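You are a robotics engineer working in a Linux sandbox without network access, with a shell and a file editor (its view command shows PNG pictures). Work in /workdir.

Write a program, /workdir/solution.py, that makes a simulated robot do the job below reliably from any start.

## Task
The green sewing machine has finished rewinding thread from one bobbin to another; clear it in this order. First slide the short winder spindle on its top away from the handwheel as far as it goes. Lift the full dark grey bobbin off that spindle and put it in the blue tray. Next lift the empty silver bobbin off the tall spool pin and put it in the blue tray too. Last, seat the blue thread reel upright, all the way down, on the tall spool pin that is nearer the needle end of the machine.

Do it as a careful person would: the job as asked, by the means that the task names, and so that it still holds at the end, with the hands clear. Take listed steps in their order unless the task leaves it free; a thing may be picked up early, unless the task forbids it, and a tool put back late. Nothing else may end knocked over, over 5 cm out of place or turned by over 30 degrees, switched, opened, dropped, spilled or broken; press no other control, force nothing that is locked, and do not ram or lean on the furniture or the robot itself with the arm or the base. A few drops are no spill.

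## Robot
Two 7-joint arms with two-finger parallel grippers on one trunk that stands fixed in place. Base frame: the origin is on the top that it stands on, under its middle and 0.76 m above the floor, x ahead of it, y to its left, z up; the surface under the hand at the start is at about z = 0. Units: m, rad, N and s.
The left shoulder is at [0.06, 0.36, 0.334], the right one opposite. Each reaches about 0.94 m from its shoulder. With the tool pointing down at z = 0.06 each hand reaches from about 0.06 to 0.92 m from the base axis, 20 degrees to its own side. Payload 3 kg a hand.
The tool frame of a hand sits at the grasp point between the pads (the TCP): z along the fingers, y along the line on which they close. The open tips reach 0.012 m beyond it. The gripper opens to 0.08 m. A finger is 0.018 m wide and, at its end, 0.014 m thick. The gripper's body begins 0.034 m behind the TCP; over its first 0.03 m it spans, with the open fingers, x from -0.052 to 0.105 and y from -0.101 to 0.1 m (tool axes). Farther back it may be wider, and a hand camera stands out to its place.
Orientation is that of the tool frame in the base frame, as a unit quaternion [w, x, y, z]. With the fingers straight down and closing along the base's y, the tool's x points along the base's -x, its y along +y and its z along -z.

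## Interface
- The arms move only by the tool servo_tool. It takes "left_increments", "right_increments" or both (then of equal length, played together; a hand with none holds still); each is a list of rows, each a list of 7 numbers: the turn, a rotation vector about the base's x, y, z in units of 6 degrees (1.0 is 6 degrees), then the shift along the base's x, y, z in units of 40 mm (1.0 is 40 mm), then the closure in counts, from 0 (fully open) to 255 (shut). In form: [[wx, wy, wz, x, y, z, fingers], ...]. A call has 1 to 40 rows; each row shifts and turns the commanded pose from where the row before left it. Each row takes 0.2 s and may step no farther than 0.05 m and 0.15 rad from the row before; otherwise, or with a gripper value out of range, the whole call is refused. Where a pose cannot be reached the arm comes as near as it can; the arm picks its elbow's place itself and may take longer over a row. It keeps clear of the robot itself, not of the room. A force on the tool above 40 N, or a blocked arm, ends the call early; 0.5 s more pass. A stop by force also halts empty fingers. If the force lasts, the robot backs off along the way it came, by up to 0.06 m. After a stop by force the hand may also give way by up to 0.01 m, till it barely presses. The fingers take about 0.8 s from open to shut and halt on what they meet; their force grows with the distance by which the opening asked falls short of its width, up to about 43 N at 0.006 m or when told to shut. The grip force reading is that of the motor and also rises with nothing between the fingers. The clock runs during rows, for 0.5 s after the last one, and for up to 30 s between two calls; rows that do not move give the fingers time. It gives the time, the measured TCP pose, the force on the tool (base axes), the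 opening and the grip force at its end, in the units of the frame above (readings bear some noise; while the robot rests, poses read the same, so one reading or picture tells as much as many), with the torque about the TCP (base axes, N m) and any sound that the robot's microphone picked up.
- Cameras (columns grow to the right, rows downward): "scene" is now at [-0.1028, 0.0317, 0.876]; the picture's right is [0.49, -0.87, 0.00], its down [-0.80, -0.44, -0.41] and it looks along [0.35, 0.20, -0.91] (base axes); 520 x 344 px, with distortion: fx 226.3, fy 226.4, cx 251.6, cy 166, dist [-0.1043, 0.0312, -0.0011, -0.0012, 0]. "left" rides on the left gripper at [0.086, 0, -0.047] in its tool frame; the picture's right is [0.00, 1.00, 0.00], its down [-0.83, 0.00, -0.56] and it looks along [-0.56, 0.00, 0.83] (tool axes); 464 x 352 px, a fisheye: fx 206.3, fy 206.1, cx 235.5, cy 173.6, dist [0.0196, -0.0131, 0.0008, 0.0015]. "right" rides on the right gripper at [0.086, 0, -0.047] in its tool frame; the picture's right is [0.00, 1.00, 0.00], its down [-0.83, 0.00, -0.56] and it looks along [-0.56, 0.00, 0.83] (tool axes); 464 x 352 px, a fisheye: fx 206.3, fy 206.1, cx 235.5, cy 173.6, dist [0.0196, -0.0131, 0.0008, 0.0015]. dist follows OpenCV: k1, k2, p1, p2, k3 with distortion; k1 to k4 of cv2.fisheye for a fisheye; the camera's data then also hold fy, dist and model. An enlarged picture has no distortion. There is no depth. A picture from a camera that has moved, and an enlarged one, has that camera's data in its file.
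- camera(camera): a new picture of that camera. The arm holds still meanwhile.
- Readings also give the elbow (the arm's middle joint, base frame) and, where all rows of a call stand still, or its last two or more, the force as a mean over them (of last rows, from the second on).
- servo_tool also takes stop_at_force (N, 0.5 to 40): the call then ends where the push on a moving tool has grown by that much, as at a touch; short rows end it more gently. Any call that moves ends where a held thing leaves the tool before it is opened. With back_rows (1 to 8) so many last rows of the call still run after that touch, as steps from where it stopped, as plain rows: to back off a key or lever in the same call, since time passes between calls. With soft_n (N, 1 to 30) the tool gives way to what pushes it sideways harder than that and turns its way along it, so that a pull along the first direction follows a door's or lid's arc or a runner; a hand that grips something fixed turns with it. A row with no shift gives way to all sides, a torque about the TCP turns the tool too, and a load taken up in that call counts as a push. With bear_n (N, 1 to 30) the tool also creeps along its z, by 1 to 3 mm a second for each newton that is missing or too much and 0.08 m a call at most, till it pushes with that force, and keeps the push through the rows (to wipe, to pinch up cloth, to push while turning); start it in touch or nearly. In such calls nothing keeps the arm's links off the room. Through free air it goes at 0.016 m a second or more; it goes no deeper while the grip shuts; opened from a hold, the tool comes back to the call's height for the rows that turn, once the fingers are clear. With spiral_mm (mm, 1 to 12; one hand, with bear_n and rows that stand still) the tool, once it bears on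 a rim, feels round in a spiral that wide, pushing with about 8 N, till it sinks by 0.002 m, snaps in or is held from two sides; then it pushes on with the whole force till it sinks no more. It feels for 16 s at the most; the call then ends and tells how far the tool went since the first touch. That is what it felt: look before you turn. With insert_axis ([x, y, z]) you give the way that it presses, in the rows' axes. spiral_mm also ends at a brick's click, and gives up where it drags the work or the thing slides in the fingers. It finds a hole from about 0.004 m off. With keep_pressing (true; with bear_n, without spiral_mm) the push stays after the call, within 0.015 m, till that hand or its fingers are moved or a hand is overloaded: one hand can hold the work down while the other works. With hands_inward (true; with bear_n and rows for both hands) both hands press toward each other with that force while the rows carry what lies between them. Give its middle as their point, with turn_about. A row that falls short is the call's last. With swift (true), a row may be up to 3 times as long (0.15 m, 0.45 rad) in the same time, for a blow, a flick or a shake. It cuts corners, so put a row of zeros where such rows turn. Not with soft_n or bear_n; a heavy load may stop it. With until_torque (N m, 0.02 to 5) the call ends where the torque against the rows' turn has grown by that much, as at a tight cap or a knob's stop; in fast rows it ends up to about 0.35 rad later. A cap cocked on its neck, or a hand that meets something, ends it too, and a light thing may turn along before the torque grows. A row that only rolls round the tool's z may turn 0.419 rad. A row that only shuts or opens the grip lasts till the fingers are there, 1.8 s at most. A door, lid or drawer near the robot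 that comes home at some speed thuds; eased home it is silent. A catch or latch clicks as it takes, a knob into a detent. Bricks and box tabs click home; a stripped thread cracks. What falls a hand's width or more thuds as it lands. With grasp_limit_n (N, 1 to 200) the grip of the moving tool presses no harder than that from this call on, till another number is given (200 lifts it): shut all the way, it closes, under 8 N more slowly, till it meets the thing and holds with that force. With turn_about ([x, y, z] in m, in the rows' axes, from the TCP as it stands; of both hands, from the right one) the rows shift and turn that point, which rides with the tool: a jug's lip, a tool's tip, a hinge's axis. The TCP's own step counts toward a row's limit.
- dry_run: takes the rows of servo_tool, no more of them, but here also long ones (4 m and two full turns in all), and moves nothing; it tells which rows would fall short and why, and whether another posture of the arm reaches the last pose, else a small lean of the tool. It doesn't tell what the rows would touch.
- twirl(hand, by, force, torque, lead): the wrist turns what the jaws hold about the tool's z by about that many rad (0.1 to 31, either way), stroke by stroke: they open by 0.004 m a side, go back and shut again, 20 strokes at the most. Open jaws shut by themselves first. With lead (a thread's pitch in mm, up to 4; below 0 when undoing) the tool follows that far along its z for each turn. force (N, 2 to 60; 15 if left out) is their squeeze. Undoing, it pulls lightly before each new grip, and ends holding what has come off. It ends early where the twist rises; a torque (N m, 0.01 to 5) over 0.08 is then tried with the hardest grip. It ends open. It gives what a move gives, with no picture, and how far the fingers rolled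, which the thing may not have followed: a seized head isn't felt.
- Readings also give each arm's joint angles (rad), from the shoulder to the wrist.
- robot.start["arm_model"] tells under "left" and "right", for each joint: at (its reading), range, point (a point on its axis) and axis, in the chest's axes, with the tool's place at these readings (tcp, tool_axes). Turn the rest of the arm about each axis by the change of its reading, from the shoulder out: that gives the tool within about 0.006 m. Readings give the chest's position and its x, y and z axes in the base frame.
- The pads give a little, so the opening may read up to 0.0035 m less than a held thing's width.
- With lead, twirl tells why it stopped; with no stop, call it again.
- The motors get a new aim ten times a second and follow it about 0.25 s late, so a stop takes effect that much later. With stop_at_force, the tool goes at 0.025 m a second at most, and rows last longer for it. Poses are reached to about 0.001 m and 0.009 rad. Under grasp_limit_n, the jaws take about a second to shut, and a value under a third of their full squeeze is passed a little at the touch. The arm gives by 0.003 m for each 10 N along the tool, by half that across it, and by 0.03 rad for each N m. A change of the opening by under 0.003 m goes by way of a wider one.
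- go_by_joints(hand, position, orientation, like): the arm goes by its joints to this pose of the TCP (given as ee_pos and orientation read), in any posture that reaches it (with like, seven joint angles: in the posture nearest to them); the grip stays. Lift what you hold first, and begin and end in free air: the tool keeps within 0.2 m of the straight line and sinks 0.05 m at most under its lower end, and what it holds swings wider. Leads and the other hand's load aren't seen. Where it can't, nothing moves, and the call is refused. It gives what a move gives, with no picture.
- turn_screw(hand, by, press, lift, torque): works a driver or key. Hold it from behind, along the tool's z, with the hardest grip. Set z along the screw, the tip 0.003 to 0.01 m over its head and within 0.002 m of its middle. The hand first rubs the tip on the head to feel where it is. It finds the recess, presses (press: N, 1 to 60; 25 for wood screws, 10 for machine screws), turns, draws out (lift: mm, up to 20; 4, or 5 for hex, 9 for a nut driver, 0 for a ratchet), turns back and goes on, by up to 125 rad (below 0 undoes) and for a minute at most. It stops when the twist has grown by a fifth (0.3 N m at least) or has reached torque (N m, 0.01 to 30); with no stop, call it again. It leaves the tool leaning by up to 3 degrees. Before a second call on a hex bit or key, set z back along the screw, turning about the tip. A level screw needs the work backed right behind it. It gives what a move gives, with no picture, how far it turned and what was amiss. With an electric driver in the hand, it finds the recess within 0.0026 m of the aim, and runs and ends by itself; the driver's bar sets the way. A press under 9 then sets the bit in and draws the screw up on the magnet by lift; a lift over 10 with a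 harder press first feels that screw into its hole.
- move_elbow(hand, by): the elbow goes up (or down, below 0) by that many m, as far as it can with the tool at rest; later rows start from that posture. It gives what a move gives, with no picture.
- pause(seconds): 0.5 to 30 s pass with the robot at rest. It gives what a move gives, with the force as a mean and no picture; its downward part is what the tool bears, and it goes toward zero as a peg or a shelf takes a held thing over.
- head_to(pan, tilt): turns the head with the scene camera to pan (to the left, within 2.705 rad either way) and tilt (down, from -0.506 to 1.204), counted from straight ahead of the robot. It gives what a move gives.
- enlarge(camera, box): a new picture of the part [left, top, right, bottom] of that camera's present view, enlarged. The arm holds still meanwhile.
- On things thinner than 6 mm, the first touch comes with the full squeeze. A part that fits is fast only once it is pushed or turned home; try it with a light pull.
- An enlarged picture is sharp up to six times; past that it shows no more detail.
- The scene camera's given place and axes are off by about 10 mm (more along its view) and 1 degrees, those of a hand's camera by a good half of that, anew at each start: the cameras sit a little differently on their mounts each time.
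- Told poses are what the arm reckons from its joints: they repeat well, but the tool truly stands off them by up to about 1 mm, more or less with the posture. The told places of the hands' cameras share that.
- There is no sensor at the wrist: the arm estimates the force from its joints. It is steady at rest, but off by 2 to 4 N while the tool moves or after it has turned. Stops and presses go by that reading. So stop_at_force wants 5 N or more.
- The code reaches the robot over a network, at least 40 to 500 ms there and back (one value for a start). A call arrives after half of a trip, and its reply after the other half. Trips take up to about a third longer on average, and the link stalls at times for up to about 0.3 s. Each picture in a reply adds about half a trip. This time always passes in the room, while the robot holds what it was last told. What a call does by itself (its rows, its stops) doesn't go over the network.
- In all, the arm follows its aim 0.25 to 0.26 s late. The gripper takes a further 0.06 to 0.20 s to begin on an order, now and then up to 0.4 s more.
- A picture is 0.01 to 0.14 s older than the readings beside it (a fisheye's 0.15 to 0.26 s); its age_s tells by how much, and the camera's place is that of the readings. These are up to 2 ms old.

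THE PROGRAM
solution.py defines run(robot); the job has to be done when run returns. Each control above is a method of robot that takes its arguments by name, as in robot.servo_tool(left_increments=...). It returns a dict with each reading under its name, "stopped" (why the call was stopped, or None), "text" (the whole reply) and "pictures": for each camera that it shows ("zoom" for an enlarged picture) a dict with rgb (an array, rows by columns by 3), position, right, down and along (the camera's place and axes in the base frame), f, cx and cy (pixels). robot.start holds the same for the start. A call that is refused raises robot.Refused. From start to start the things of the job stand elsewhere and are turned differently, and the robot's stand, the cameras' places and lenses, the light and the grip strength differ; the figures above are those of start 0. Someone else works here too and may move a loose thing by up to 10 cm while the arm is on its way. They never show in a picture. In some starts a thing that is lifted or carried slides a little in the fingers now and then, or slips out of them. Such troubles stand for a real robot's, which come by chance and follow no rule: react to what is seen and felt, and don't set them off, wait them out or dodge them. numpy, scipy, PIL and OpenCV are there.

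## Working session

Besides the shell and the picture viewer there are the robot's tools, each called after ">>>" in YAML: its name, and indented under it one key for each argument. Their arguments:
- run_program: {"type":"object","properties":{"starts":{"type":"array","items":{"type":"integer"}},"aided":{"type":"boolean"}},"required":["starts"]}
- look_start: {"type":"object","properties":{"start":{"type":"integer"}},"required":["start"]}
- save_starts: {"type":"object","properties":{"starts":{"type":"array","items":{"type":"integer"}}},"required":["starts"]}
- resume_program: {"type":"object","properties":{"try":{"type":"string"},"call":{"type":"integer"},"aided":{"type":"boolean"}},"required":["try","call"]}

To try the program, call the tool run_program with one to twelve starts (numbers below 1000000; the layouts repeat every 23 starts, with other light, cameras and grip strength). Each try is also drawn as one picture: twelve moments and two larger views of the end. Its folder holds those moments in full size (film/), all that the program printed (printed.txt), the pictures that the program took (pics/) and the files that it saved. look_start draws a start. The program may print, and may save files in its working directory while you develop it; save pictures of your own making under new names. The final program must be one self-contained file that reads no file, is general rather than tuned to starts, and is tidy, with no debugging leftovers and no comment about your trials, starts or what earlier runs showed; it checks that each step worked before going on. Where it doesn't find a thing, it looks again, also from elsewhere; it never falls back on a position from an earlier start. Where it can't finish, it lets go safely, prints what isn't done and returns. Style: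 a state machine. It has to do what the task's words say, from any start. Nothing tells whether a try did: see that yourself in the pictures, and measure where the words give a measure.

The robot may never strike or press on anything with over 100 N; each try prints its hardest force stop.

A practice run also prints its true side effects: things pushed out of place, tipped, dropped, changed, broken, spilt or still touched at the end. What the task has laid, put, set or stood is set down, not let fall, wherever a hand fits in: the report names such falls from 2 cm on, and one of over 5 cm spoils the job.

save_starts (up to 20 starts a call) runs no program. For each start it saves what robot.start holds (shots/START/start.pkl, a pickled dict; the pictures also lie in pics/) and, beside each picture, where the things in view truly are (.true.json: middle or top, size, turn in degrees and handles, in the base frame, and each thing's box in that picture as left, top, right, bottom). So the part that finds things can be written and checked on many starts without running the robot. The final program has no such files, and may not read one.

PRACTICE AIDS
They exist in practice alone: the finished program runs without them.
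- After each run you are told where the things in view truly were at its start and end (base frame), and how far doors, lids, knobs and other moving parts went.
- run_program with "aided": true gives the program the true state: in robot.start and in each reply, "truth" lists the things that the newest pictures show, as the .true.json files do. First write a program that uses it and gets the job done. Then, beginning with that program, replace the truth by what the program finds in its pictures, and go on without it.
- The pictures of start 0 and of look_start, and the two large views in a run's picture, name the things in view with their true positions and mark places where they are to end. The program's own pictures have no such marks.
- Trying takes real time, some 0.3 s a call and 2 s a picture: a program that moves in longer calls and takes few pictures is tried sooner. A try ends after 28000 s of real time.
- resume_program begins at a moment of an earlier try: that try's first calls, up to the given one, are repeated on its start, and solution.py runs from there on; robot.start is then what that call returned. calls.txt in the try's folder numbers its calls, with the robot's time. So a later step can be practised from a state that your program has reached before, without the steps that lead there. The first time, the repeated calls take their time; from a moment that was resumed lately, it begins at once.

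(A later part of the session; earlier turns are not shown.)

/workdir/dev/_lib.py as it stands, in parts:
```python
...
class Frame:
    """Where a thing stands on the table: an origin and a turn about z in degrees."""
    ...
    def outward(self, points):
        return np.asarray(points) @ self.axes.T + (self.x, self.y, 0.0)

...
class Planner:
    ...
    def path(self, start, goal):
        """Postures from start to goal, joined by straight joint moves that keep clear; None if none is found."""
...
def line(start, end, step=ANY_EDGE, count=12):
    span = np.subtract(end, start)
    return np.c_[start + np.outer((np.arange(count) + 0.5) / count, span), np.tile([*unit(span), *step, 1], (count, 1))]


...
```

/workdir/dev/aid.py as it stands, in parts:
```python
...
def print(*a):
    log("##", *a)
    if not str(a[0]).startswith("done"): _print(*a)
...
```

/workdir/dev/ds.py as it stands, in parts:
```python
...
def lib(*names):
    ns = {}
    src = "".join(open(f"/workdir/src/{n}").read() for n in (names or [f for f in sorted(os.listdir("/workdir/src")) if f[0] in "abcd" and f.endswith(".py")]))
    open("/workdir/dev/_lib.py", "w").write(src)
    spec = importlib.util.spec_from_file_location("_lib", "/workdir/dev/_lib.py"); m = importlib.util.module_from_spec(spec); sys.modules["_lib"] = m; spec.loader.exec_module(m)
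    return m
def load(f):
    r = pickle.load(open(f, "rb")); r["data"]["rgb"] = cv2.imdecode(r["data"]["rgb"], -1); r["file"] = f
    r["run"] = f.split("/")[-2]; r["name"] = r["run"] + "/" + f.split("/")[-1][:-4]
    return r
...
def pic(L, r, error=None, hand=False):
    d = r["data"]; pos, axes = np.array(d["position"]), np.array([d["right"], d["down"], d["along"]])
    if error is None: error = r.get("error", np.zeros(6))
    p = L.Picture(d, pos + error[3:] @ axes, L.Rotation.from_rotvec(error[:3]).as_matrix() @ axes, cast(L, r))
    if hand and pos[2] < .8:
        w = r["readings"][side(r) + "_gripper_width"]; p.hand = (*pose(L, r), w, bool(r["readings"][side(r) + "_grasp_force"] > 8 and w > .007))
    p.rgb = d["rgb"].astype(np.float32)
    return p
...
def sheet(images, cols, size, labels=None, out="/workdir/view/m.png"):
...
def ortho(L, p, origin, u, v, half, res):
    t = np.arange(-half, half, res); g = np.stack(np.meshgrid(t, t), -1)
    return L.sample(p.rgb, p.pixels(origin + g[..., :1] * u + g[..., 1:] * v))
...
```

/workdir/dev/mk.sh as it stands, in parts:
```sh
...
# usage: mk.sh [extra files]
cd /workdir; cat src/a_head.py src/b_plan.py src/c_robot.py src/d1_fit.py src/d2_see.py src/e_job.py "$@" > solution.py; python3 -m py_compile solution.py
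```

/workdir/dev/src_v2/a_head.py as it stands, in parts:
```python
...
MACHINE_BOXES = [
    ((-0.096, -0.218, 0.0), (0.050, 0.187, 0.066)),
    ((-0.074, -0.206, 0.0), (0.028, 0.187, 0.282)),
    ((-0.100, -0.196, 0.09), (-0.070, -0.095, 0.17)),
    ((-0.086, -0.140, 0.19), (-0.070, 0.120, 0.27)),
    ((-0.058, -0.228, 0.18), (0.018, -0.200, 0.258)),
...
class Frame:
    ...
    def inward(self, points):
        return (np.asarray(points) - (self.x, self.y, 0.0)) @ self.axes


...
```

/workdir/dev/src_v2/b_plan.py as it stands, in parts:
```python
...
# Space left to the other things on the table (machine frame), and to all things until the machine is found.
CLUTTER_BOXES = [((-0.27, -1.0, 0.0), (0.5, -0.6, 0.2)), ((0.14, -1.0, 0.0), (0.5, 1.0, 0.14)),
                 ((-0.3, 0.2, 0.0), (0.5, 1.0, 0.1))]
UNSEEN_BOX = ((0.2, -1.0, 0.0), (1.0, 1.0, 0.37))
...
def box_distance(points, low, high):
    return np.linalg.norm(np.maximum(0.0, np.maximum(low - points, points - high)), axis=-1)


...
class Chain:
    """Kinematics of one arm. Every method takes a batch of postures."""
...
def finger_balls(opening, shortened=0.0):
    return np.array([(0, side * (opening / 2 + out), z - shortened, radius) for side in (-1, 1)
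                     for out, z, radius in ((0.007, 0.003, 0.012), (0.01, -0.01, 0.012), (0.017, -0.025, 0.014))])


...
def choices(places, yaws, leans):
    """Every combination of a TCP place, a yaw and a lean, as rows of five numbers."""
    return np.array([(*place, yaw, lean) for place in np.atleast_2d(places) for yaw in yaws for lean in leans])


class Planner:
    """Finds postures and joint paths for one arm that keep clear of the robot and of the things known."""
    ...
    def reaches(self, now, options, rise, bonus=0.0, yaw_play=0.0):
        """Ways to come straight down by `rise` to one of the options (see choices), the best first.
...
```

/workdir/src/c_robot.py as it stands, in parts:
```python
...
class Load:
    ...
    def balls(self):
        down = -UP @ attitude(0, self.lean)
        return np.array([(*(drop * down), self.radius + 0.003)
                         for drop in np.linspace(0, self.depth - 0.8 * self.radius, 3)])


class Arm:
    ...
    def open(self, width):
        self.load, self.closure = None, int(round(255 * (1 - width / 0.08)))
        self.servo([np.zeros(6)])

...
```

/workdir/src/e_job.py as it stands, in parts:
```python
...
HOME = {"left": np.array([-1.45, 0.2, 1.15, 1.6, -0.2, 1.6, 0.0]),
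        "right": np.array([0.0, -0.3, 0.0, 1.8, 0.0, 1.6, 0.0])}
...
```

```bash
cd /workdir; sed -n '/take_reel w/,/fell short/p' runs/024_start9/log.txt | head -26 | cut -c1-170; python3 - <<'EOF'
import sys; sys.path.insert(0,'dev')
from ds import *
L = lib()
r = load(glob.glob("runs/024_start9/p098*")[0]); p = pic(L, r)
m = L.Frame(0.3895, 0.4499, -0.2)
o = m.outward((-0.1, -0.15, 0))
a = ortho(L, p, o, np.array([0,-1.,0]), np.array([-1.,0,0]), .75, .0015)[220:820]
r = load(glob.glob("runs/024_start9/p097*")[0]); p2 = pic(L, r)
b = ortho(L, p2, o, np.array([0,-1.,0]), np.array([-1.,0,0]), .75, .0015)[220:820]
out=[]
for im in (a,b):
    im = np.ascontiguousarray(np.clip(im,0,255).astype(np.uint8))
    for y in np.arange(-.8,.61,.2):
        u=int(500-(y+.15)/.0015); cv2.line(im,(u,0),(u,600),(255,255,255),1); cv2.putText(im,f"{y:.1f}",(u+2,12),0,.45,(255,0,0),1)
    for x in np.arange(-.5,.31,.1):
        v=int(500-(x+.1)/.0015)-220; cv2.line(im,(0,v),(1000,v),(255,255,255),1); cv2.putText(im,f"{x:.1f}",(2,v-2),0,.45,(255,0,0),1)
    out.append(im)
sheet(out,2,770)
EOF
```

```text
[367.0] call 228 take_reel w0.0257/0.0261
    p77 find_reel -> [0.0431 0.13   0.028 ] [0. 0. 1.] [0.9] 0.4s
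  [396.8] approach left [0.0431 0.13   0.044 ] yaw 30 lean 15.0 room 0.020 [ 0.03  0.05  1.09  2.88 -2.35 -0.3  -2.26]
    p78 find_reel -> None [0.08] 0.4s
    p80 find_reel -> [-0.0164  0.0835  0.028 ] [0. 0. 1.] [1.0] 0.4s
  [417.4] approach right None
  [417.4] approach left None
## take_reel: no clear way to the thread reel
[417.4] call 250 regroup w0.0456/0.0261
[417.4] call 250 survey w0.0456/0.0261
    p81 find_machine -> [0.3546 0.4145 0.23  ] [] 0.0s
  [430.2] approach left [0.3996 0.4145 0.46  ] yaw 0 lean 34.0 room 0.103 [-1.08 -0.43  0.79  2.01  0.08  2.   -0.4 ]
    p82 find_deck -> (0.3895 0.4499 -0.3) [0.86] 0.5s
    p83 reel_height_on_pin -> None [0.21, 0.15, 0.19, 0.19, 0.25] 0.7s
    p84 find_tray -> (0.2289 0.1194 -5.2) [1.0] 0.4s
    p85 find_reel -> [-0.0175  0.0848  0.028 ] [0. 0. 1.] [0.89] 0.3s
[435.6] call 260 take_reel w0.0456/0.0261
    p87 find_reel -> [-0.0175  0.0848  0.028 ] [0. 0. 1.] [0.9] 0.3s
  [462.9] approach right [-0.0175  0.0848  0.044 ] yaw 110 lean 45.0 room 0.016 [ 0.81  1.    1.12  1.89 -0.73  1.74  0.44]
    p88 find_reel -> [-0.017   0.0837  0.028 ] [0. 0. 1.] [0.98] 0.4s
    p89 find_reel -> [-0.0169  0.0834  0.028 ] [0. 0. 1.] [0.89] 0.4s
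    servo_tool t 480.6 at [-0.0169, 0.0835, 0.1092] F [0.0, -0.4, -2.1] w 0.0285 stopped None {'right hand out of reach, approached as far as the arm can': "row 7 (row 7:
## take_reel: the right hand fell short of its aim
[533.5] call 302 take_reel w0.0456/0.0464
    p94 find_reel -> [0.3117 0.0139 0.028 ] [0. 0. 1.] [0.91] 0.4s
  [551.8] approach left [0.3117 0.0139 0.044 ] yaw -44 lean 35.0 room 0.032 [-0.12  0.7   1.05  2.16 -0.47  1.31  0.53]
```

View /workdir/view/m.png

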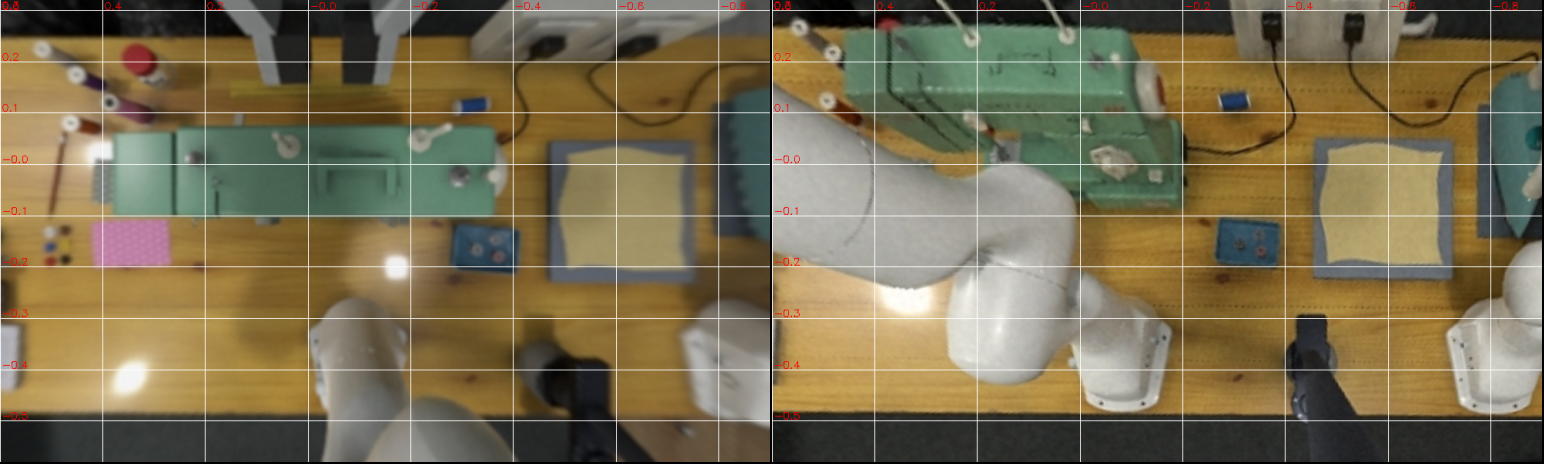

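```bash
cd /workdir; python3 - <<'EOF'
def rep(a,b):
    global s
    assert s.count(a)==1, (s.count(a), a)
    s=s.replace(a,b)
p='src/b_plan.py'; s=open(p).read()
rep('''CLUTTER_BOXES = [((-0.27, -1.0, 0.0), (0.5, -0.6, 0.2)), ((0.14, -1.0, 0.0), (0.5, 1.0, 0.14)),
                 ((-0.3, 0.2, 0.0), (0.5, 1.0, 0.1))]''','''CLUTTER_BOXES = [((-0.27, -1.2, 0.0), (0.5, -0.68, 0.2)), ((0.16, -0.68, 0.0), (0.5, -0.29, 0.14)),
                 ((0.02, 0.22, 0.0), (0.5, 1.0, 0.11)), ((-0.5, 0.4, 0.0), (0.02, 1.0, 0.1))]''')
open(p,'w').write(s)
EOF
cat > dev/cover.py <<'EOF'
"""planner coverage: cover.py KIND PINX PINY"""
import sys, time; sys.path.insert(0,'dev')
from ds import *
L = lib("a_head.py", "b_plan.py", "c_robot.py", "d1_fit.py", "d2_see.py", "e_job.py") if False else None
import importlib.util
src = "".join(open(f"/workdir/src/{n}").read() for n in sorted(os.listdir("/workdir/src")) if n.endswith(".py"))
import types; L = types.ModuleType("L"); sys.modules["L"] = L; exec(src, L.__dict__)
start = pickle.load(open("shots/0/start.pkl", "rb"))
kind, px, py = sys.argv[1], float(sys.argv[2]), float(sys.argv[3])
machine, tray = L.Frame(px, py, 0), L.Frame(px - .16, py - .332, -5)
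chains = {s: L.Chain(start, s) for s in ("left", "right")}
def planner(side, balls):
    o = "right" if side == "left" else "left"
    c, r = chains[o].balls(L.HOME[o][None], np.vstack([L.HAND_BALLS, L.finger_balls(0.08)]))
    return L.Planner(chains[side], balls, chains[o], (c[0], r), machine, tray, None)
def best(options, balls, rise):
    out = []
    for side in chains:
        r = planner(side, balls).reaches(L.HOME[side], options, rise)
        out.append(max([x.room for x in r[:10]], default=-1))
        if out[-1] > .01: break
    return max(out)
rng = np.random.default_rng(0)
ys = np.arange(0.6, -0.11, -0.05); print("      " + "".join(f"{y*100:3.0f}" for y in ys))
for x in np.arange(0.6, -0.09, -0.05):
    row = ""
    for y in ys:
        p = np.array([x, y, 0.0]); loc = machine.inward(p)
        if (L.box_distance(loc, *L.MACHINE_BOXES[0]) < .018 or L.box_distance(tray.inward(p)[:2], -L.TRAY_HALF, L.TRAY_HALF) < .018 or loc[0] > .235
            or any(L.box_distance(loc, *b) < .01 for b in L.CLUTTER_BOXES) or np.hypot(x, y) < .07 or np.hypot(x - .06, y - .36) < .105 or L.box_distance(p - (.06, .36, 0), (-.155, -.096, 0), (.03, .096, .02)) < .015):
            row += "   "; continue
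        if kind == "stand":
            ok = best(L.choices(p + .044 * L.UP, L.ALL_YAWS, L.FETCHING_LEANS), L.finger_balls(.046), .065) > .003
            c = "." if ok else "X"
        elif kind == "bobbin":
            c = "X"
            for name, leans in ((".", (20, 40)), ("o", (-15, 0, 52))):
                if best(L.choices(p + .017 * L.UP, L.ALL_YAWS, leans), L.finger_balls(.04, .02), .08) > .003: c = name; break
        else:
            a = rng.uniform(0, 180); c = "X"; q = p + .0186 * L.UP
            for name, yaws, leans, w in ((".", (a, a - 180), [-20], .046), ("u", (a, a - 180), [52], .046), ("m", (a, a - 180), (0, 20, 35), .046), ("e", (a - 90, a + 90), (-20, 0, 20, 35, 52), .075)):
                if best(L.choices(q, yaws, leans), L.finger_balls(w, .02), .065) > .003: c = name; break
        row += "  " + c
    print(f"{x:5.2f} " + row, flush=True)
EOF
export OPENBLAS_NUM_THREADS=1; (timeout 550 python3 dev/cover.py lying .39 .352 > /tmp/c1.txt &  timeout 550 python3 dev/cover.py stand .39 .352 > /tmp/c2.txt; timeout 300 python3 dev/cover.py bobbin .39 .352 > /tmp/c3.txt; wait); paste /tmp/c1.txt /tmp/c2.txt /tmp/c3.txt
```

```text
       60 55 50 45 40 35 30 25 20 15 10  5 -0 -5-10	       60 55 50 45 40 35 30 25 20 15 10  5 -0 -5-10	       60 55 50 45 40 35 30 25 20 15 10  5 -0 -5-10
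 0.60      X  .  .  .  .  .  .  .  .  e            	 0.60      .  .  .  .  .  .  .  .  .  .            	 0.60      X  .  .  .  .  .  .  .  .  X            
 0.55      X  e  .  .  .  .  .  .  .  .            	 0.55      .  .  .  .  .  .  .  .  .  .            	 0.55      X  .  .  .  .  .  .  .  .  .            
 0.50      X  X  e  e  e  e  .  .  m  X  X  e  .  X	 0.50      X  .  .  .  .  .  .  .  .  .  .  .  .  .	 0.50      X  .  .  .  .  .  .  .  .  o  .  .  .  .
 0.45                                 X  .  e  .  .	 0.45                                 .  .  .  .  .	 0.45                                 .  .  .  .  .
 0.40   X                             X  .  .  .  .	 0.40   X                             X  .  .  .  .	 0.40   X                             X  .  .  .  .
 0.35   X                             X  .  .  .  .	 0.35   .                             .  .  .  .  .	 0.35   .                             X  .  .  .  .
 0.30   e                             e  .  .  .  .	 0.30   .                             .  .  .  .  .	 0.30   .                             o  .  .  .  .
 0.25   .  e  X  X  X  X  X  X  e  .  .           .	 0.25   .  .  .  X  X  X  X  .  .  .  .           .	 0.25   .  .  X  X  X  X  X  X  X  .  .           .
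 0.20   .  .  X  X  X  X  X  X  .  .              .	 0.20   .  .  .  .  X  X  X  .  .  .              .	 0.20   .  .  .  X  X  X  X  .  .  .              .
 0.15   .  m  .  X        X  .  .  .  .  .  .  .  .	 0.15   .  .  .  .        X  .  .  .  .  .  .  .  .	 0.15   .  .  .  X        X  .  .  .  .  .  .  .  .
 0.10   .  e  X              X  e  .  e  m  X  X  .	 0.10   .  .  .              .  .  .  .  .  .  .  .	 0.10   .  .  o              X  .  .  .  .  X  .  .
 0.05   m  m  .                 e  .  e  X     X  .	 0.05   .  .  .                 .  .  .  X     X  .	 0.05   .  .  o                 .  .  .  X     X  .
-0.00   .  m  .                 e  .  e           X	-0.00   .  .  .                 .  .  .           .	-0.00   .  .  .                 .  .  .           .
-0.05   .  m  X                 .  .  e  X     X  X	-0.05   .  .  .                 .  .  .  X     X  .	-0.05   .  .  .                 .  .  .  X     X  .
```

```bash
cd /workdir && wc -l src/*.py && cat src/a_head.py src/b_plan.py
```

```text
  108 src/a_head.py
  292 src/b_plan.py
  258 src/c_robot.py
  148 src/d1_fit.py
  228 src/d2_see.py
  557 src/e_job.py
 1591 total
"""Clears the sewing machine after rewinding.

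The winder spindle is slid to its stop, the full and the empty bobbin go into the tray, and the thread reel is
seated on the spool pin at the needle end. The job is a state machine (class Job); each state checks its result.
Lengths are in metres; a hand's attitude is given as a yaw and a lean in degrees (see attitude).
"""
from dataclasses import dataclass
from functools import cached_property

import cv2
import numpy as np
from scipy.optimize import least_squares
from scipy.spatial import cKDTree
from scipy.spatial.transform import Rotation

UP = np.array([0.0, 0.0, 1.0])

# The machine, in its own frame: the origin on the table under the spool pin at the needle end, x toward its back,
# y from the handwheel toward the needle.
DECK_Z = 0.278
SEAT_Z = 0.279
SEAT_RADIUS = 0.011
PIN_TOP_Z = 0.343
PIN_RADIUS = 0.00275
NEEDLE_PIN = np.array([0.0, 0.0, 0.0])
WHEEL_PIN = np.array([0.006, -0.124, 0.0])
WINDER_ENGAGED = np.array([-0.028, -0.173, 0.0])
WINDER_TRAVEL = 0.011
WINDER_SEAT_Z = 0.281
MACHINE_BOXES = [
    ((-0.096, -0.218, 0.0), (0.050, 0.187, 0.066)),
    ((-0.074, -0.206, 0.0), (0.028, 0.187, 0.282)),
    ((-0.100, -0.196, 0.09), (-0.070, -0.095, 0.17)),
    ((-0.086, -0.140, 0.19), (-0.070, 0.120, 0.27)),
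    ((-0.058, -0.228, 0.18), (0.018, -0.200, 0.258)),
    ((-0.045, 0.060, 0.27), (0.010, 0.120, 0.302)),
    ((0.000, -0.250, 0.0), (0.042, -0.210, 0.05)),
]

BOBBIN_RADIUS = 0.0102
BOBBIN_HEIGHT = 0.012
REEL_RADIUS = 0.0146
REEL_HEIGHT = 0.056
REEL_FLANGE = 0.0027
REEL_THREAD_RADIUS = 0.0134
REEL_HOLE_RADIUS = 0.0034
TRAY_HALF = np.array([0.0426, 0.06])
TRAY_FLOOR_HALF = np.array([0.036, 0.053])
TRAY_FLOOR_Z = 0.003
TRAY_RIM_Z = 0.022

GRIP_N = 35


class Setback(Exception):
    """A step did not work out; the text says what was seen or felt."""


class Refusal(Setback):
    """The robot refused a call and did not move."""


def unit(v):
    return v / np.linalg.norm(v, axis=-1, keepdims=True)


def at_height(point, z):
    return np.array([point[0], point[1], z])


def attitude(yaw, lean):
    """Tool axes with the jaws closing level. At yaw 0 they close along y and the hand leans toward +x,
    its camera uppermost."""
    angles = np.stack(np.broadcast_arrays(yaw, lean), axis=-1)
    return Rotation.from_euler("ZY", angles, degrees=True).as_matrix() @ np.diag([-1.0, 1.0, -1.0])


@dataclass
class Frame:
    """Where a thing stands on the table: an origin and a turn about z in degrees."""
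    x: float
    y: float
    yaw: float

    @property
    def axes(self):
        c, s = np.cos(np.radians(self.yaw)), np.sin(np.radians(self.yaw))
        return np.array([[c, -s, 0.0], [s, c, 0.0], [0.0, 0.0, 1.0]])

    def outward(self, points):
        return np.asarray(points) @ self.axes.T + (self.x, self.y, 0.0)

    def inward(self, points):
        return (np.asarray(points) - (self.x, self.y, 0.0)) @ self.axes


@dataclass
class Reel:
    middle: np.ndarray
    axis: np.ndarray

    @property
    def upright(self):
        return self.axis[2] > 0.7

    @property
    def foot(self):
        return self.middle - REEL_HEIGHT / 2 * self.axis


# ---------------------------------------------------------------- the robot's shape, and ways round the things

# Balls that cover the right arm's links: link, place from the shoulder at zero joint angles, radius.
LINK_BALLS = np.array([
    (1, 0, -.075, 0, .058), (1, 0, -.03, 0, .058), (1, 0, -.03, -.07, .06), (1, 0, 0, -.12, .06),
    (1, 0, 0, -.17, .06), (2, 0, .03, 0, .058), (2, 0, .075, 0, .058), (2, 0, .04, .07, .06), (2, 0, 0, .12, .06),
    (2, 0, 0, .17, .06), (3, 0, 0, .216, .06), (3, .02, .01, .256, .06), (3, .0825, .06, .316, .055),
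    (3, .0825, .02, .316, .055), (4, .0825, -.02, .316, .055), (4, .0825, -.06, .316, .055),
    (4, .01, -.01, .376, .058), (4, 0, 0, .411, .058), (5, 0, 0, .48, .058), (5, 0, .04, .52, .045),
    (5, 0, .075, .56, .036), (5, 0, .085, .6, .036), (5, 0, .09, .645, .042), (5, 0, .08, .7, .054),
    (5, 0, .04, .7, .052), (6, 0, -.005, .7, .052), (6, -.045, 0, .69, .052), (6, -.088, 0, .665, .048),
    (6, -.088, 0, .71, .048), (6, -.088, 0, .745, .047), (7, -.088, 0, .775, .047)])
# Balls that cover the hand without its fingers, in the tool frame: body, wrist, cable, camera, rear box.
HAND_BALLS = np.array(
    [(0, y, -.052, .018) for y in np.linspace(-.084, .084, 9)]
    + [(0, y, -.088, .023) for y in np.linspace(-.08, .08, 7)]
    + [(0, side * .066, -.126, .025) for side in (-1, 1)] + [(0, side * .09, -.115, .015) for side in (-1, 1)]
    + [(0, 0, -.105, .034), (.093, 0, -.058, .02), (.065, 0, -.08, .012)]
    + [(-.04, y, z, .017) for y in (-.01, .01) for z in (-.065, -.087)])
# Space left to the other things on the table (machine frame), and to all things until the machine is found.
CLUTTER_BOXES = [((-0.27, -1.2, 0.0), (0.5, -0.68, 0.2)), ((0.16, -0.68, 0.0), (0.5, -0.29, 0.14)),
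                 ((0.02, 0.22, 0.0), (0.5, 1.0, 0.11)), ((-0.5, 0.4, 0.0), (0.02, 1.0, 0.1))]
UNSEEN_BOX = ((0.2, -1.0, 0.0), (1.0, 1.0, 0.37))
JOINT_MARGIN = 0.1
ROOMY = 0.025
JOINT_MOVE_GAPS = np.array([0.03, 0.015])


def box_distance(points, low, high):
    return np.linalg.norm(np.maximum(0.0, np.maximum(low - points, points - high)), axis=-1)


def rod_distance(points, start, end):
    span = np.subtract(end, start)
    along = np.clip((points - start) @ span / (span @ span), 0.0, 1.0)
    return np.linalg.norm(points - start - along[..., None] * span, axis=-1)


def ball_gap(centres, radii, other_centres, other_radii):
    """The least gap between two sets of balls, for each of a batch of postures."""
    square = ((centres ** 2).sum(-1)[..., None] + (other_centres ** 2).sum(-1)[..., None, :]
              - 2 * centres @ np.swapaxes(other_centres, -1, -2))
    return (np.sqrt(np.maximum(square, 0.0)) - radii[:, None] - other_radii).min(axis=(-1, -2))


class Chain:
    """Kinematics of one arm. Every method takes a batch of postures."""

    def __init__(self, start, side):
        model = start["arm_model"][side]
        chest, axes = np.array(start["chest position"]), np.array(start["chest axes"])
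        self.rest = np.array(model["at"])
        self.low, self.high = np.array(model["range"]).T
        self.points = np.array(model["point"]) @ axes + chest
        self.axes = unit(np.array(model["axis"]) @ axes)
        self.tcp = np.array(model["tcp"]) @ axes + chest
        self.tool = Rotation.from_matrix((np.array(model["tool_axes"]) @ axes).T).as_matrix()
        self.shoulder = self.points[0]
        self.crosses = np.cross(np.eye(3), self.axes[:, None, :])
        self.ball_link = LINK_BALLS[:, 0].astype(int) - 1
        upright = LINK_BALLS[:, 1:4] * (1, -1 if side == "left" else 1, 1) + self.shoulder
        turns, shifts = self.links(np.zeros((1, 7)))
        self.ball_rest = np.einsum("kji,kj->ki", turns[0, self.ball_link], upright - shifts[0, self.ball_link])

    def links(self, q):
        """How far each link has turned and shifted from where the model has it."""
        turns, shifts = np.empty((len(q), 7, 3, 3)), np.empty((len(q), 7, 3))
        turn, shift = np.eye(3)[None], np.zeros((1, 3))
        for i, cross in enumerate(self.crosses):
            angle = (q[:, i] - self.rest[i])[:, None, None]
            joint = np.eye(3) + np.sin(angle) * cross + (1 - np.cos(angle)) * (cross @ cross)
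            shift = shift + (turn @ (self.points[i] - joint @ self.points[i])[..., None])[..., 0]
            turn = turn @ joint
            turns[:, i], shifts[:, i] = turn, shift
        return turns, shifts

    def tool_pose(self, q):
        turns, shifts = self.links(q)
        return turns[:, 6] @ self.tcp + shifts[:, 6], turns[:, 6] @ self.tool

    def solve(self, q, position, axes, steps, bounded=False):
        """Least-norm steps toward a tool pose, as the servo takes them. Gives the postures and which arrived."""
        for step in range(steps + 1):
            turns, shifts = self.links(q)
            tcp = turns[:, 6] @ self.tcp + shifts[:, 6]
            twist = Rotation.from_matrix(axes @ np.swapaxes(turns[:, 6] @ self.tool, 1, 2)).as_rotvec()
            error = np.hstack([position - tcp, twist])
            if step == steps:
                break
            joint_axes = (turns @ self.axes[..., None])[..., 0]
            joint_points = (turns @ self.points[..., None])[..., 0] + shifts
            jacobian = np.concatenate([np.cross(joint_axes, tcp[:, None] - joint_points), joint_axes], axis=2)
            pull = np.linalg.solve(np.swapaxes(jacobian, 1, 2) @ jacobian + 1e-4 * np.eye(6), error[..., None])
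            q = q + np.clip((jacobian @ pull)[..., 0], -0.5, 0.5)
            if bounded:
                q = np.clip(q, self.low + JOINT_MARGIN, self.high - JOINT_MARGIN)
        return q, np.abs(error * (1, 1, 1, 0.2, 0.2, 0.2)).max(axis=1) < 0.001

    def slack(self, q):
        return np.minimum(q - self.low, self.high - q).min(axis=1)

    def balls(self, q, tool_balls):
        """Centres and radii of the balls of the links, followed by those that ride with the tool."""
        turns, shifts = self.links(q)
        links = (turns[:, self.ball_link] @ self.ball_rest[..., None])[..., 0] + shifts[:, self.ball_link]
        tcp = turns[:, 6] @ self.tcp + shifts[:, 6]
        riding = tool_balls[:, :3] @ np.swapaxes(turns[:, 6] @ self.tool, 1, 2) + tcp[:, None]
        return np.concatenate([links, riding], axis=1), np.r_[LINK_BALLS[:, 4], tool_balls[:, 3]]


def finger_balls(opening, shortened=0.0):
    return np.array([(0, side * (opening / 2 + out), z - shortened, radius) for side in (-1, 1)
                     for out, z, radius in ((0.007, 0.003, 0.012), (0.01, -0.01, 0.012), (0.017, -0.025, 0.014))])


@dataclass
class Reach:
    """A way to work at a place: the hand's attitude there, the posture above it, and the room on the way down."""
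    place: np.ndarray
    yaw: float
    lean: float
    rise: float
    entry: np.ndarray
    room: float

    @property
    def axes(self):
        return attitude(self.yaw, self.lean)


def choices(places, yaws, leans):
    """Every combination of a TCP place, a yaw and a lean, as rows of five numbers."""
    return np.array([(*place, yaw, lean) for place in np.atleast_2d(places) for yaw in yaws for lean in leans])


class Planner:
    """Finds postures and joint paths for one arm that keep clear of the robot and of the things known."""

    def __init__(self, chain, tool_balls, other_chain, other_balls, machine, tray, reel):
        self.chain, self.tool_balls = chain, np.vstack([HAND_BALLS, tool_balls])
        self.feet = [at_height(c.shoulder, 0.0) for c in (chain, other_chain)]
        self.other_balls, self.machine, self.tray, self.reel = other_balls, machine, tray, reel
        self.random = np.random.default_rng()

    def gaps(self, q):
        """For each posture, the least gap to the things in the room, and that to the robot itself.
        The second is also negative near a joint's end."""
        centres, radii = self.chain.balls(q, self.tool_balls)
        trunk, wrist = np.searchsorted(self.chain.ball_link, (2, 4))
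        points, sizes = centres[:, trunk:], radii[trunk:]
        robot = [box_distance(points, (-0.14, -0.035, 0.06), (0.072, 0.035, 0.115)),
                 rod_distance(points, (0, 0, 0), (0, 0, 0.03)) - 0.056,
                 rod_distance(points, (0.005, 0, 0.11), (-0.135, 0, 0.87)) - 0.026,
                 np.linalg.norm(points - (-0.12, 0, 0.9), axis=-1) - 0.11]
        for foot in self.feet:
            robot.append(box_distance(points - foot, (-0.155, -0.096, 0.0), (0.03, 0.096, 0.022)))
            robot.append(box_distance(points - foot, (-0.135, -0.072, 0.0), (0.0, 0.072, 0.1)))
            robot.append(rod_distance(points - foot, (0, 0, -0.05), (0, 0, 0.17)) - 0.093)
        things = [2 * (points[..., 2] - sizes) + sizes - 0.02]
        if self.machine:
            local = self.machine.inward(points)
            things += [box_distance(local, low, high) for low, high in MACHINE_BOXES + CLUTTER_BOXES]
            things += [rod_distance(local, pin, pin + PIN_TOP_Z * UP) for pin in (NEEDLE_PIN, WHEEL_PIN)]
        else:
            things.append(box_distance(points, *UNSEEN_BOX))
        if self.tray:
            things.append(box_distance(self.tray.inward(points), np.r_[-TRAY_HALF, 0], np.r_[TRAY_HALF, TRAY_RIM_Z])
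                          + 0.01)
        if self.reel:
            ends = [self.reel.middle + side * (REEL_HEIGHT / 2 - 0.008) * self.reel.axis for side in (-1, 1)]
            things.append(rod_distance(points, *ends) - REEL_RADIUS - 0.003)
        return np.c_[(np.min(things, axis=0) - sizes).min(axis=1),
                     np.min([(np.min(robot, axis=0) - sizes).min(axis=1),
                             ball_gap(centres[:, wrist:], radii[wrist:], centres[:, :trunk], radii[:trunk]) - 0.005,
                             ball_gap(points, sizes, *self.other_balls) - 0.018,
                             0.2 * (self.chain.slack(q) - JOINT_MARGIN / 2)], axis=0)]

    def room(self, q):
        return self.gaps(q).min(axis=1)

    def follow(self, q, position, axes, way):
        """The postures in which a straight servo move by `way` ends, and the least room along it."""
        room = self.room(q)
        steps = max(1, int(np.ceil(np.linalg.norm(way) / 0.02)))
        for share in np.linspace(0, 1, steps + 1)[1:]:
            q, arrived = self.chain.solve(q, position + share * way, axes, 2)
            room = np.minimum(room, np.where(arrived, self.room(q), -1.0))
        return q, room

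    def reaches(self, now, options, rise, bonus=0.0, yaw_play=0.0):
        """Ways to come straight down by `rise` to one of the options (see choices), the best first.
        Random postures are tried, and the best of them varied."""
        chain, random = self.chain, self.random
        count = int(np.clip(8 * len(options), 200, 1800))
        tried = np.c_[options, np.broadcast_to(bonus, len(options))][random.integers(len(options), size=count)]
        q = random.uniform((-0.6, -0.7, -1.0, 1.4, -2.4, 0.2, -3.3), (2.0, 0.9, 1.2, 2.8, 2.4, 2.2, 1.8), (count, 7))
        q[::3, :6] = now[:6]
        kept = np.empty((0, 22))
        for search in range(5):
            places, axes = tried[:, :3], attitude(tried[:, 3], tried[:, 4])
            q, good = chain.solve(q, places, axes, 14 if search == 0 else 6, bounded=True)
            good &= (self.room(q) > -0.015) & (q[:, 1] > -1.0) & (np.abs(q[:, 2]) < 1.6)
            if good.any():
                entry, room = self.follow(q[good], places[good], axes[good], rise * UP)
                merit = (np.minimum(room, ROOMY) + 0.01 * np.minimum(chain.slack(q[good]), 0.5) + tried[good, 5]
                         - 0.003 * np.linalg.norm(entry - now, axis=1))
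                kept = np.vstack([kept, np.c_[merit, room, tried[good], q[good], entry]])
                kept = kept[np.argsort(-kept[:, 0])]
                _, firsts = np.unique(np.round(kept[:, 8:15] / 0.3), axis=0, return_index=True)
                kept = kept[np.sort(firsts)[:60]]
            if not len(kept):
                return []
            parents = kept[(len(kept) * random.random(count // 5) ** 2).astype(int)]
            tried, q = parents[:, 2:8], parents[:, 8:15] + random.normal(0, 0.25, (len(parents), 7))
            tried[:, 3] += random.normal(0, yaw_play, len(parents))
        return [Reach(row[2:5], row[5], row[6], rise, row[15:], row[1]) for row in kept]

    def way_up(self, q):
        """How far the hand should rise from this posture to have room for a joint move, and the posture there."""
        def worth(gaps):
            return np.minimum(gaps, JOINT_MOVE_GAPS + 0.003).sum()

        position, axes = self.chain.tool_pose(q[None])
        gaps = self.gaps(q[None])[0]
        best, least = (worth(gaps), 0.0, q), np.minimum(gaps, 0.008) - 0.004
        for height in np.arange(0.02, 0.29, 0.02):
            (q,), arrived = self.chain.solve(q[None], position + height * UP, axes, 3)
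            gaps = self.gaps(q[None])[0]
            if not arrived[0] or (gaps < least).any():
                break
            if worth(gaps) > best[0] + 0.002:
                best = worth(gaps), height, q
        return best[1:]

    def free(self, start, end, margin):
        shares = np.linspace(0, 1, 2 + int(np.abs(end - start).max() / 0.02))[1:, None]
        return (self.gaps(start + shares * (end - start)) >= margin).all()

    def margin(self, start, goal):
        return np.minimum(JOINT_MOVE_GAPS, self.gaps(np.array([start, goal])).min(axis=0) - 0.003)

    def path(self, start, goal):
        """Postures from start to goal, joined by straight joint moves that keep clear; None if none is found."""
        margin = self.margin(start, goal)
        if self.free(start, goal, margin):
            return [goal]
        trees = [[(start, None)], [(goal, None)]]
        low = np.maximum(np.minimum(start, goal) - 0.9, self.chain.low + JOINT_MARGIN)
        high = np.minimum(np.maximum(start, goal) + 0.9, self.chain.high - JOINT_MARGIN)
        for attempt in range(700):
            growing, other = trees[attempt % 2], trees[1 - attempt % 2]
            tip = self.grow(growing, self.random.uniform(low, high), margin, 1)
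            met = tip and self.grow(other, tip[0], margin, 20)
            if met and np.allclose(met[0], tip[0]):
                halves = [[], []]
                for half, node in zip(halves, (met, tip) if attempt % 2 else (tip, met)):
                    while node:
                        half.append(node[0])
                        node = node[1]
                return self.shorten(halves[0][::-1] + halves[1][1:], margin)[1:]
        return None

    def grow(self, tree, target, margin, steps):
        node = tree[np.argmin(np.linalg.norm([q for q, _ in tree] - target, axis=1))]
        newest = None
        for _ in range(steps):
            distance = np.linalg.norm(target - node[0])
            q = node[0] + (target - node[0]) * min(1.0, 0.35 / max(distance, 1e-9))
            if not self.free(node[0], q, margin):
                break
            newest = node = (q, node)
            tree.append(node)
            if distance <= 0.35:
                break
        return newest

    def shorten(self, path, margin):
        """Drops the corners that aren't needed and pulls the rest toward the straight way."""
        for _ in range(6):
            i = 0
            while i < len(path) - 2:
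                j = next(j for j in range(len(path) - 1, i, -1) if j == i + 1 or self.free(path[i], path[j], margin))
                path = path[:i + 1] + path[j:]
                i += 1
            for i in range(1, len(path) - 1):
                for joints in list(np.eye(7)) + [np.ones(7)]:
                    q = path[i] + 0.4 * joints * ((path[i - 1] + path[i + 1]) / 2 - path[i])
                    if self.free(path[i - 1], q, margin) and self.free(q, path[i + 1], margin):
                        path[i] = q
        return path
```

```bash
cd /workdir && cat src/c_robot.py
```

```text
# ---------------------------------------------------------------- cameras and arms

class Picture:
    """A picture with the place of its camera; rows of `axes` are its right, its down and its line of sight.
    `hand` is the hand that stands in the way, if any: its position, axes and opening, and whether it holds a thing."""

    def __init__(self, data, position, axes, cast=np.zeros(3), hand=None):
        self.data, self.position, self.axes, self.cast, self.hand = data, position, axes, cast, hand
        self.size = np.array(np.shape(data["rgb"])[1::-1])

    @cached_property
    def tones(self):
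        """For each pixel, in logarithms: its brightness, its green over red, and its blue over green."""
        smooth = cv2.GaussianBlur(np.asarray(self.data["rgb"], np.float32), (0, 0), 0.8)
        red, green, blue = np.moveaxis(np.log(smooth + 10), -1, 0)
        return (np.dstack([(red + green + blue) / 3, green - red, blue - green]) - self.cast).astype(np.float32)

    def colour_cast(self):
        """The tint of the bright, nearly grey parts of the picture, which are mostly the robot itself."""
        tones = self.tones.reshape(-1, 3)
        pale = (tones[:, 0] > np.percentile(tones[:, 0], 60)) & (np.abs(tones[:, 1:]).max(axis=1) < 0.3)
        return np.median(tones[pale], axis=0) * (0, 1, 1) if pale.any() else np.zeros(3)

    def shows(self, points):
        pixels = self.pixels(points)
        shown = ((pixels > 1) & (pixels < self.size - 2)).all(axis=-1)
        if self.hand:
            position, axes, opening, loaded = self.hand
            eye, rays = (self.position - position) @ axes, (points - self.position) @ axes
            for face in (-0.01, 0.01):
                _, y, z = np.moveaxis(eye + rays * (face - eye[0]) / np.minimum(rays[..., :1], -1e-6), -1, 0)
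                out = np.abs(y) - opening / 2
                finger = (z < 0.012 + 0.008 * loaded) & (out < 0.016 - 0.6 * np.minimum(z + 0.003, 0.0))
                shown &= ~(finger & (loaded | (out > -0.001))) & (z > -0.034)
        return shown

    def pixels(self, points):
        x, y, z = np.moveaxis((np.asarray(points) - self.position) @ self.axes.T, -1, 0)
        data, off_axis = self.data, np.maximum(np.hypot(x, y), 1e-9)
        if data.get("model") == "fisheye":
            angle = np.arctan2(off_axis, z)
            scale = angle * np.polyval([*data["dist"][::-1], 1.0], angle ** 2) / off_axis
            x, y = x * scale, y * scale
        else:
            z = np.maximum(z, 0.4 * off_axis)
            x, y = x / z, y / z
            if "dist" in data:
                k1, k2, p1, p2, k3 = data["dist"]
                square = x * x + y * y
                scale = np.polyval([k3, k2, k1, 1.0], square)
                x, y = (x * scale + 2 * p1 * x * y + p2 * (square + 2 * x * x),
                        y * scale + 2 * p2 * x * y + p1 * (square + 2 * y * y))
        return np.stack([data["f"] * x + data["cx"], data.get("fy", data["f"]) * y + data["cy"]], axis=-1)


class Link:
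    """The robot, with its newest readings."""

    def __init__(self, robot):
        self.robot, self.readings = robot, dict(robot.start)

    def call(self, name, **arguments):
        try:
            reply = getattr(self.robot, name)(**arguments)
        except self.robot.Refused as refusal:
            raise Refusal(f"{name} was refused: {refusal}") from None
        self.readings.update(reply)
        return reply


class Camera:
    """One camera. `error` is how it sits off its told place: a turn and a shift in its own axes."""

    def __init__(self, link, name):
        self.link, self.name, self.error, self.calibrated = link, name, np.zeros(6), False
        self.lens = link.readings["pictures"][name]
        self.cast = Picture(self.lens, *self.told(self.lens)).colour_cast()

    @staticmethod
    def told(data):
        return np.array(data["position"]), np.array([data["right"], data["down"], data["along"]])

    def place(self):
        return self.told(self.lens)

    def corrected(self, position, axes):
        return position + self.error[3:] @ axes, Rotation.from_rotvec(self.error[:3]).as_matrix() @ axes

    def picture(self, data):
        return Picture(data, *self.corrected(*self.told(data)), self.cast)

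    def wide(self):
        self.lens = self.link.call("camera", camera=self.name)["pictures"][self.name]
        return self.picture(self.lens)

    def zoom(self, point, span):
        """An enlarged picture that shows what lies within `span` of the point."""
        view = Picture(self.lens, *self.corrected(*self.place()))
        size = view.size
        half = np.clip(view.data["f"] * span / np.linalg.norm(point - view.position), size[0] / 12, size[1] / 2 - 1)
        half = half * size / size[1] if self.name == "scene" else np.array([half, half])
        middle = np.clip(view.pixels(point), half, size - half)
        box = [int(edge) for edge in np.r_[middle - half, middle + half]]
        return self.picture(self.link.call("enlarge", camera=self.name, box=box)["pictures"]["zoom"])


class HandCamera(Camera):
    def __init__(self, arm):
        super().__init__(arm.link, arm.side)
        position, axes = self.told(self.lens)
        self.arm, self.mount, self.mount_axes = arm, (position - arm.position) @ arm.axes, axes @ arm.axes

    def place(self):
        return self.arm.position + self.arm.axes @ self.mount, self.mount_axes @ self.arm.axes.T

    def picture(self, data):
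        picture, arm = super().picture(data), self.arm
        picture.hand = arm.position, arm.axes, arm.opening, bool(arm.load)
        return picture

    def close_up(self, point, span):
        """An enlarged picture for things that the hand doesn't hide, such as its own fingers and what they hold."""
        picture = self.zoom(point, span)
        picture.hand = None
        return picture


@dataclass
class Load:
    """A round thing in the fingers. It stands upright when the hand has this lean, its foot `depth` under the TCP."""
    name: str
    radius: float
    lean: float
    depth: float

    @property
    def balls(self):
        down = -UP @ attitude(0, self.lean)
        return np.array([(*(drop * down), self.radius + 0.003)
                         for drop in np.linspace(0, self.depth - 0.8 * self.radius, 3)])


class Arm:
    """An arm with its hand. `load` is what the fingers carry, if anything."""

    def __init__(self, link, side):
        self.link, self.side, self.closure, self.load = link, side, 0, None
        self.chain = Chain(link.readings, side)
        self.camera = HandCamera(self)

    def reading(self, name):
        return np.array(self.link.readings[f"{self.side}_{name}"])

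    @property
    def position(self):
        return self.reading("ee_pos")

    @property
    def axes(self):
        return Rotation.from_quat(np.roll(self.reading("orientation"), -1)).as_matrix()

    @property
    def joints(self):
        return self.reading("joint angles")

    @property
    def opening(self):
        return float(self.reading("gripper_width"))

    @property
    def riding(self):
        """Balls that cover the fingers and their load, in the tool frame."""
        return np.vstack([finger_balls(self.opening), *([self.load.balls] if self.load else [])])

    def increments(self, rows):
        return {f"{self.side}_increments": [[*map(float, np.degrees(row[:3]) / 6), *map(float, row[3:] / 0.04),
                                             self.closure] for row in rows]}

    def can_shift(self, way):
        reply = self.link.call("dry_run", **self.increments([np.r_[0, 0, 0, way / 16]] * 16))
        return "fall short" not in reply["text"]

    def servo(self, rows, **options):
        """Plays rows of a turn and a shift. Tells whether a touch ended them early."""
        reply = self.link.call("servo_tool", **self.increments(rows), **options)
        self.check_load()
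        if any("out of reach" in key for key in reply):
            raise Setback(f"the {self.side} hand fell short of its aim")
        return bool(reply["stopped"])

    def check_load(self):
        if self.load and self.opening < 0.007:
            load, self.load = self.load, None
            raise Setback(f"the {load.name} is no longer between the fingers")

    def shift(self, way, step=0.02, turn=np.zeros(3), **options):
        count = int(np.clip(np.ceil(max(np.linalg.norm(way) / step, np.linalg.norm(turn) / 0.08)), 1, 39))
        return self.servo([np.r_[turn, way] / count] * count + [np.zeros(6)], **options)

    def move(self, position, axes, step=0.02, **options):
        return self.shift(position - self.position, step, Rotation.from_matrix(axes @ self.axes.T).as_rotvec(),
                          **options)

    def glide(self, position, axes, step=0.02):
        """A straight move through what should be free air."""
        if self.move(position, axes, step):
            raise Setback(f"the {self.side} hand met something on its way")

    def open(self, width):
        self.load, self.closure = None, int(round(255 * (1 - width / 0.08)))
        self.servo([np.zeros(6)])

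    def grip(self, radius):
        """Shuts the fingers. Tells whether they hold a thing of that radius."""
        self.closure = 255
        self.servo([np.zeros(6)], grasp_limit_n=GRIP_N)
        return -0.0052 < self.opening - 2 * radius < 0.0025

    def lift(self, load, height):
        self.load = load
        if self.shift(height * UP, 0.005, stop_at_force=15):
            self.load = None
            raise Setback(f"the {load.name} does not come free")

    def set_down(self, reach, opening):
        """Lowers the load till it stands at the reach's place, lets go and rises."""
        self.glide(reach.place + 0.025 * UP, reach.axes, 0.01)
        for _ in range(3):
            self.shift((reach.place[2] - 0.009 - self.position[2]) * UP, 0.002, stop_at_force=6)
            if self.position[2] < reach.place[2] + 0.004:
                break
        if self.position[2] > reach.place[2] + 0.012:
            raise Setback(f"the {self.load.name} met something above its place")
        self.open(opening)
        self.shift(0.07 * UP, 0.01)

    def travel(self, goal):
        """A straight move of the joints toward the goal, as far as the tool's path is nearly straight too.
        Where that is refused, the servo covers a short piece of the way. Tells whether the goal was reached."""
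        postures = np.linspace(self.joints, goal, 17)
        places, axes = self.chain.tool_pose(postures)
        ends = [end for end in range(1, 17) if rod_distance(places[:end], places[0], places[end] + 1e-6).max() < 0.04]
        # With the upper arm upright the first and third joints share an axis, and a pose doesn't fix their angles.
        end = max(ends, key=lambda end: (end == 16 or abs(postures[end, 1]) > 0.12, end))
        try:
            reply = self.link.call("go_by_joints", hand=self.side, position=places[end].tolist(),
                                   orientation=np.roll(Rotation.from_matrix(axes[end]).as_quat(), 1).tolist(),
                                   like=postures[end].tolist())
        except Refusal:
            end = max(1, min(end, int(16 * 0.35 / np.abs(goal - self.joints).max())))
            self.glide(places[end], axes[end])
        else:
            self.check_load()
            if reply["stopped"]:
                raise Setback(f"the {self.side} arm was stopped: {reply['stopped']}")
        return end == 16
```

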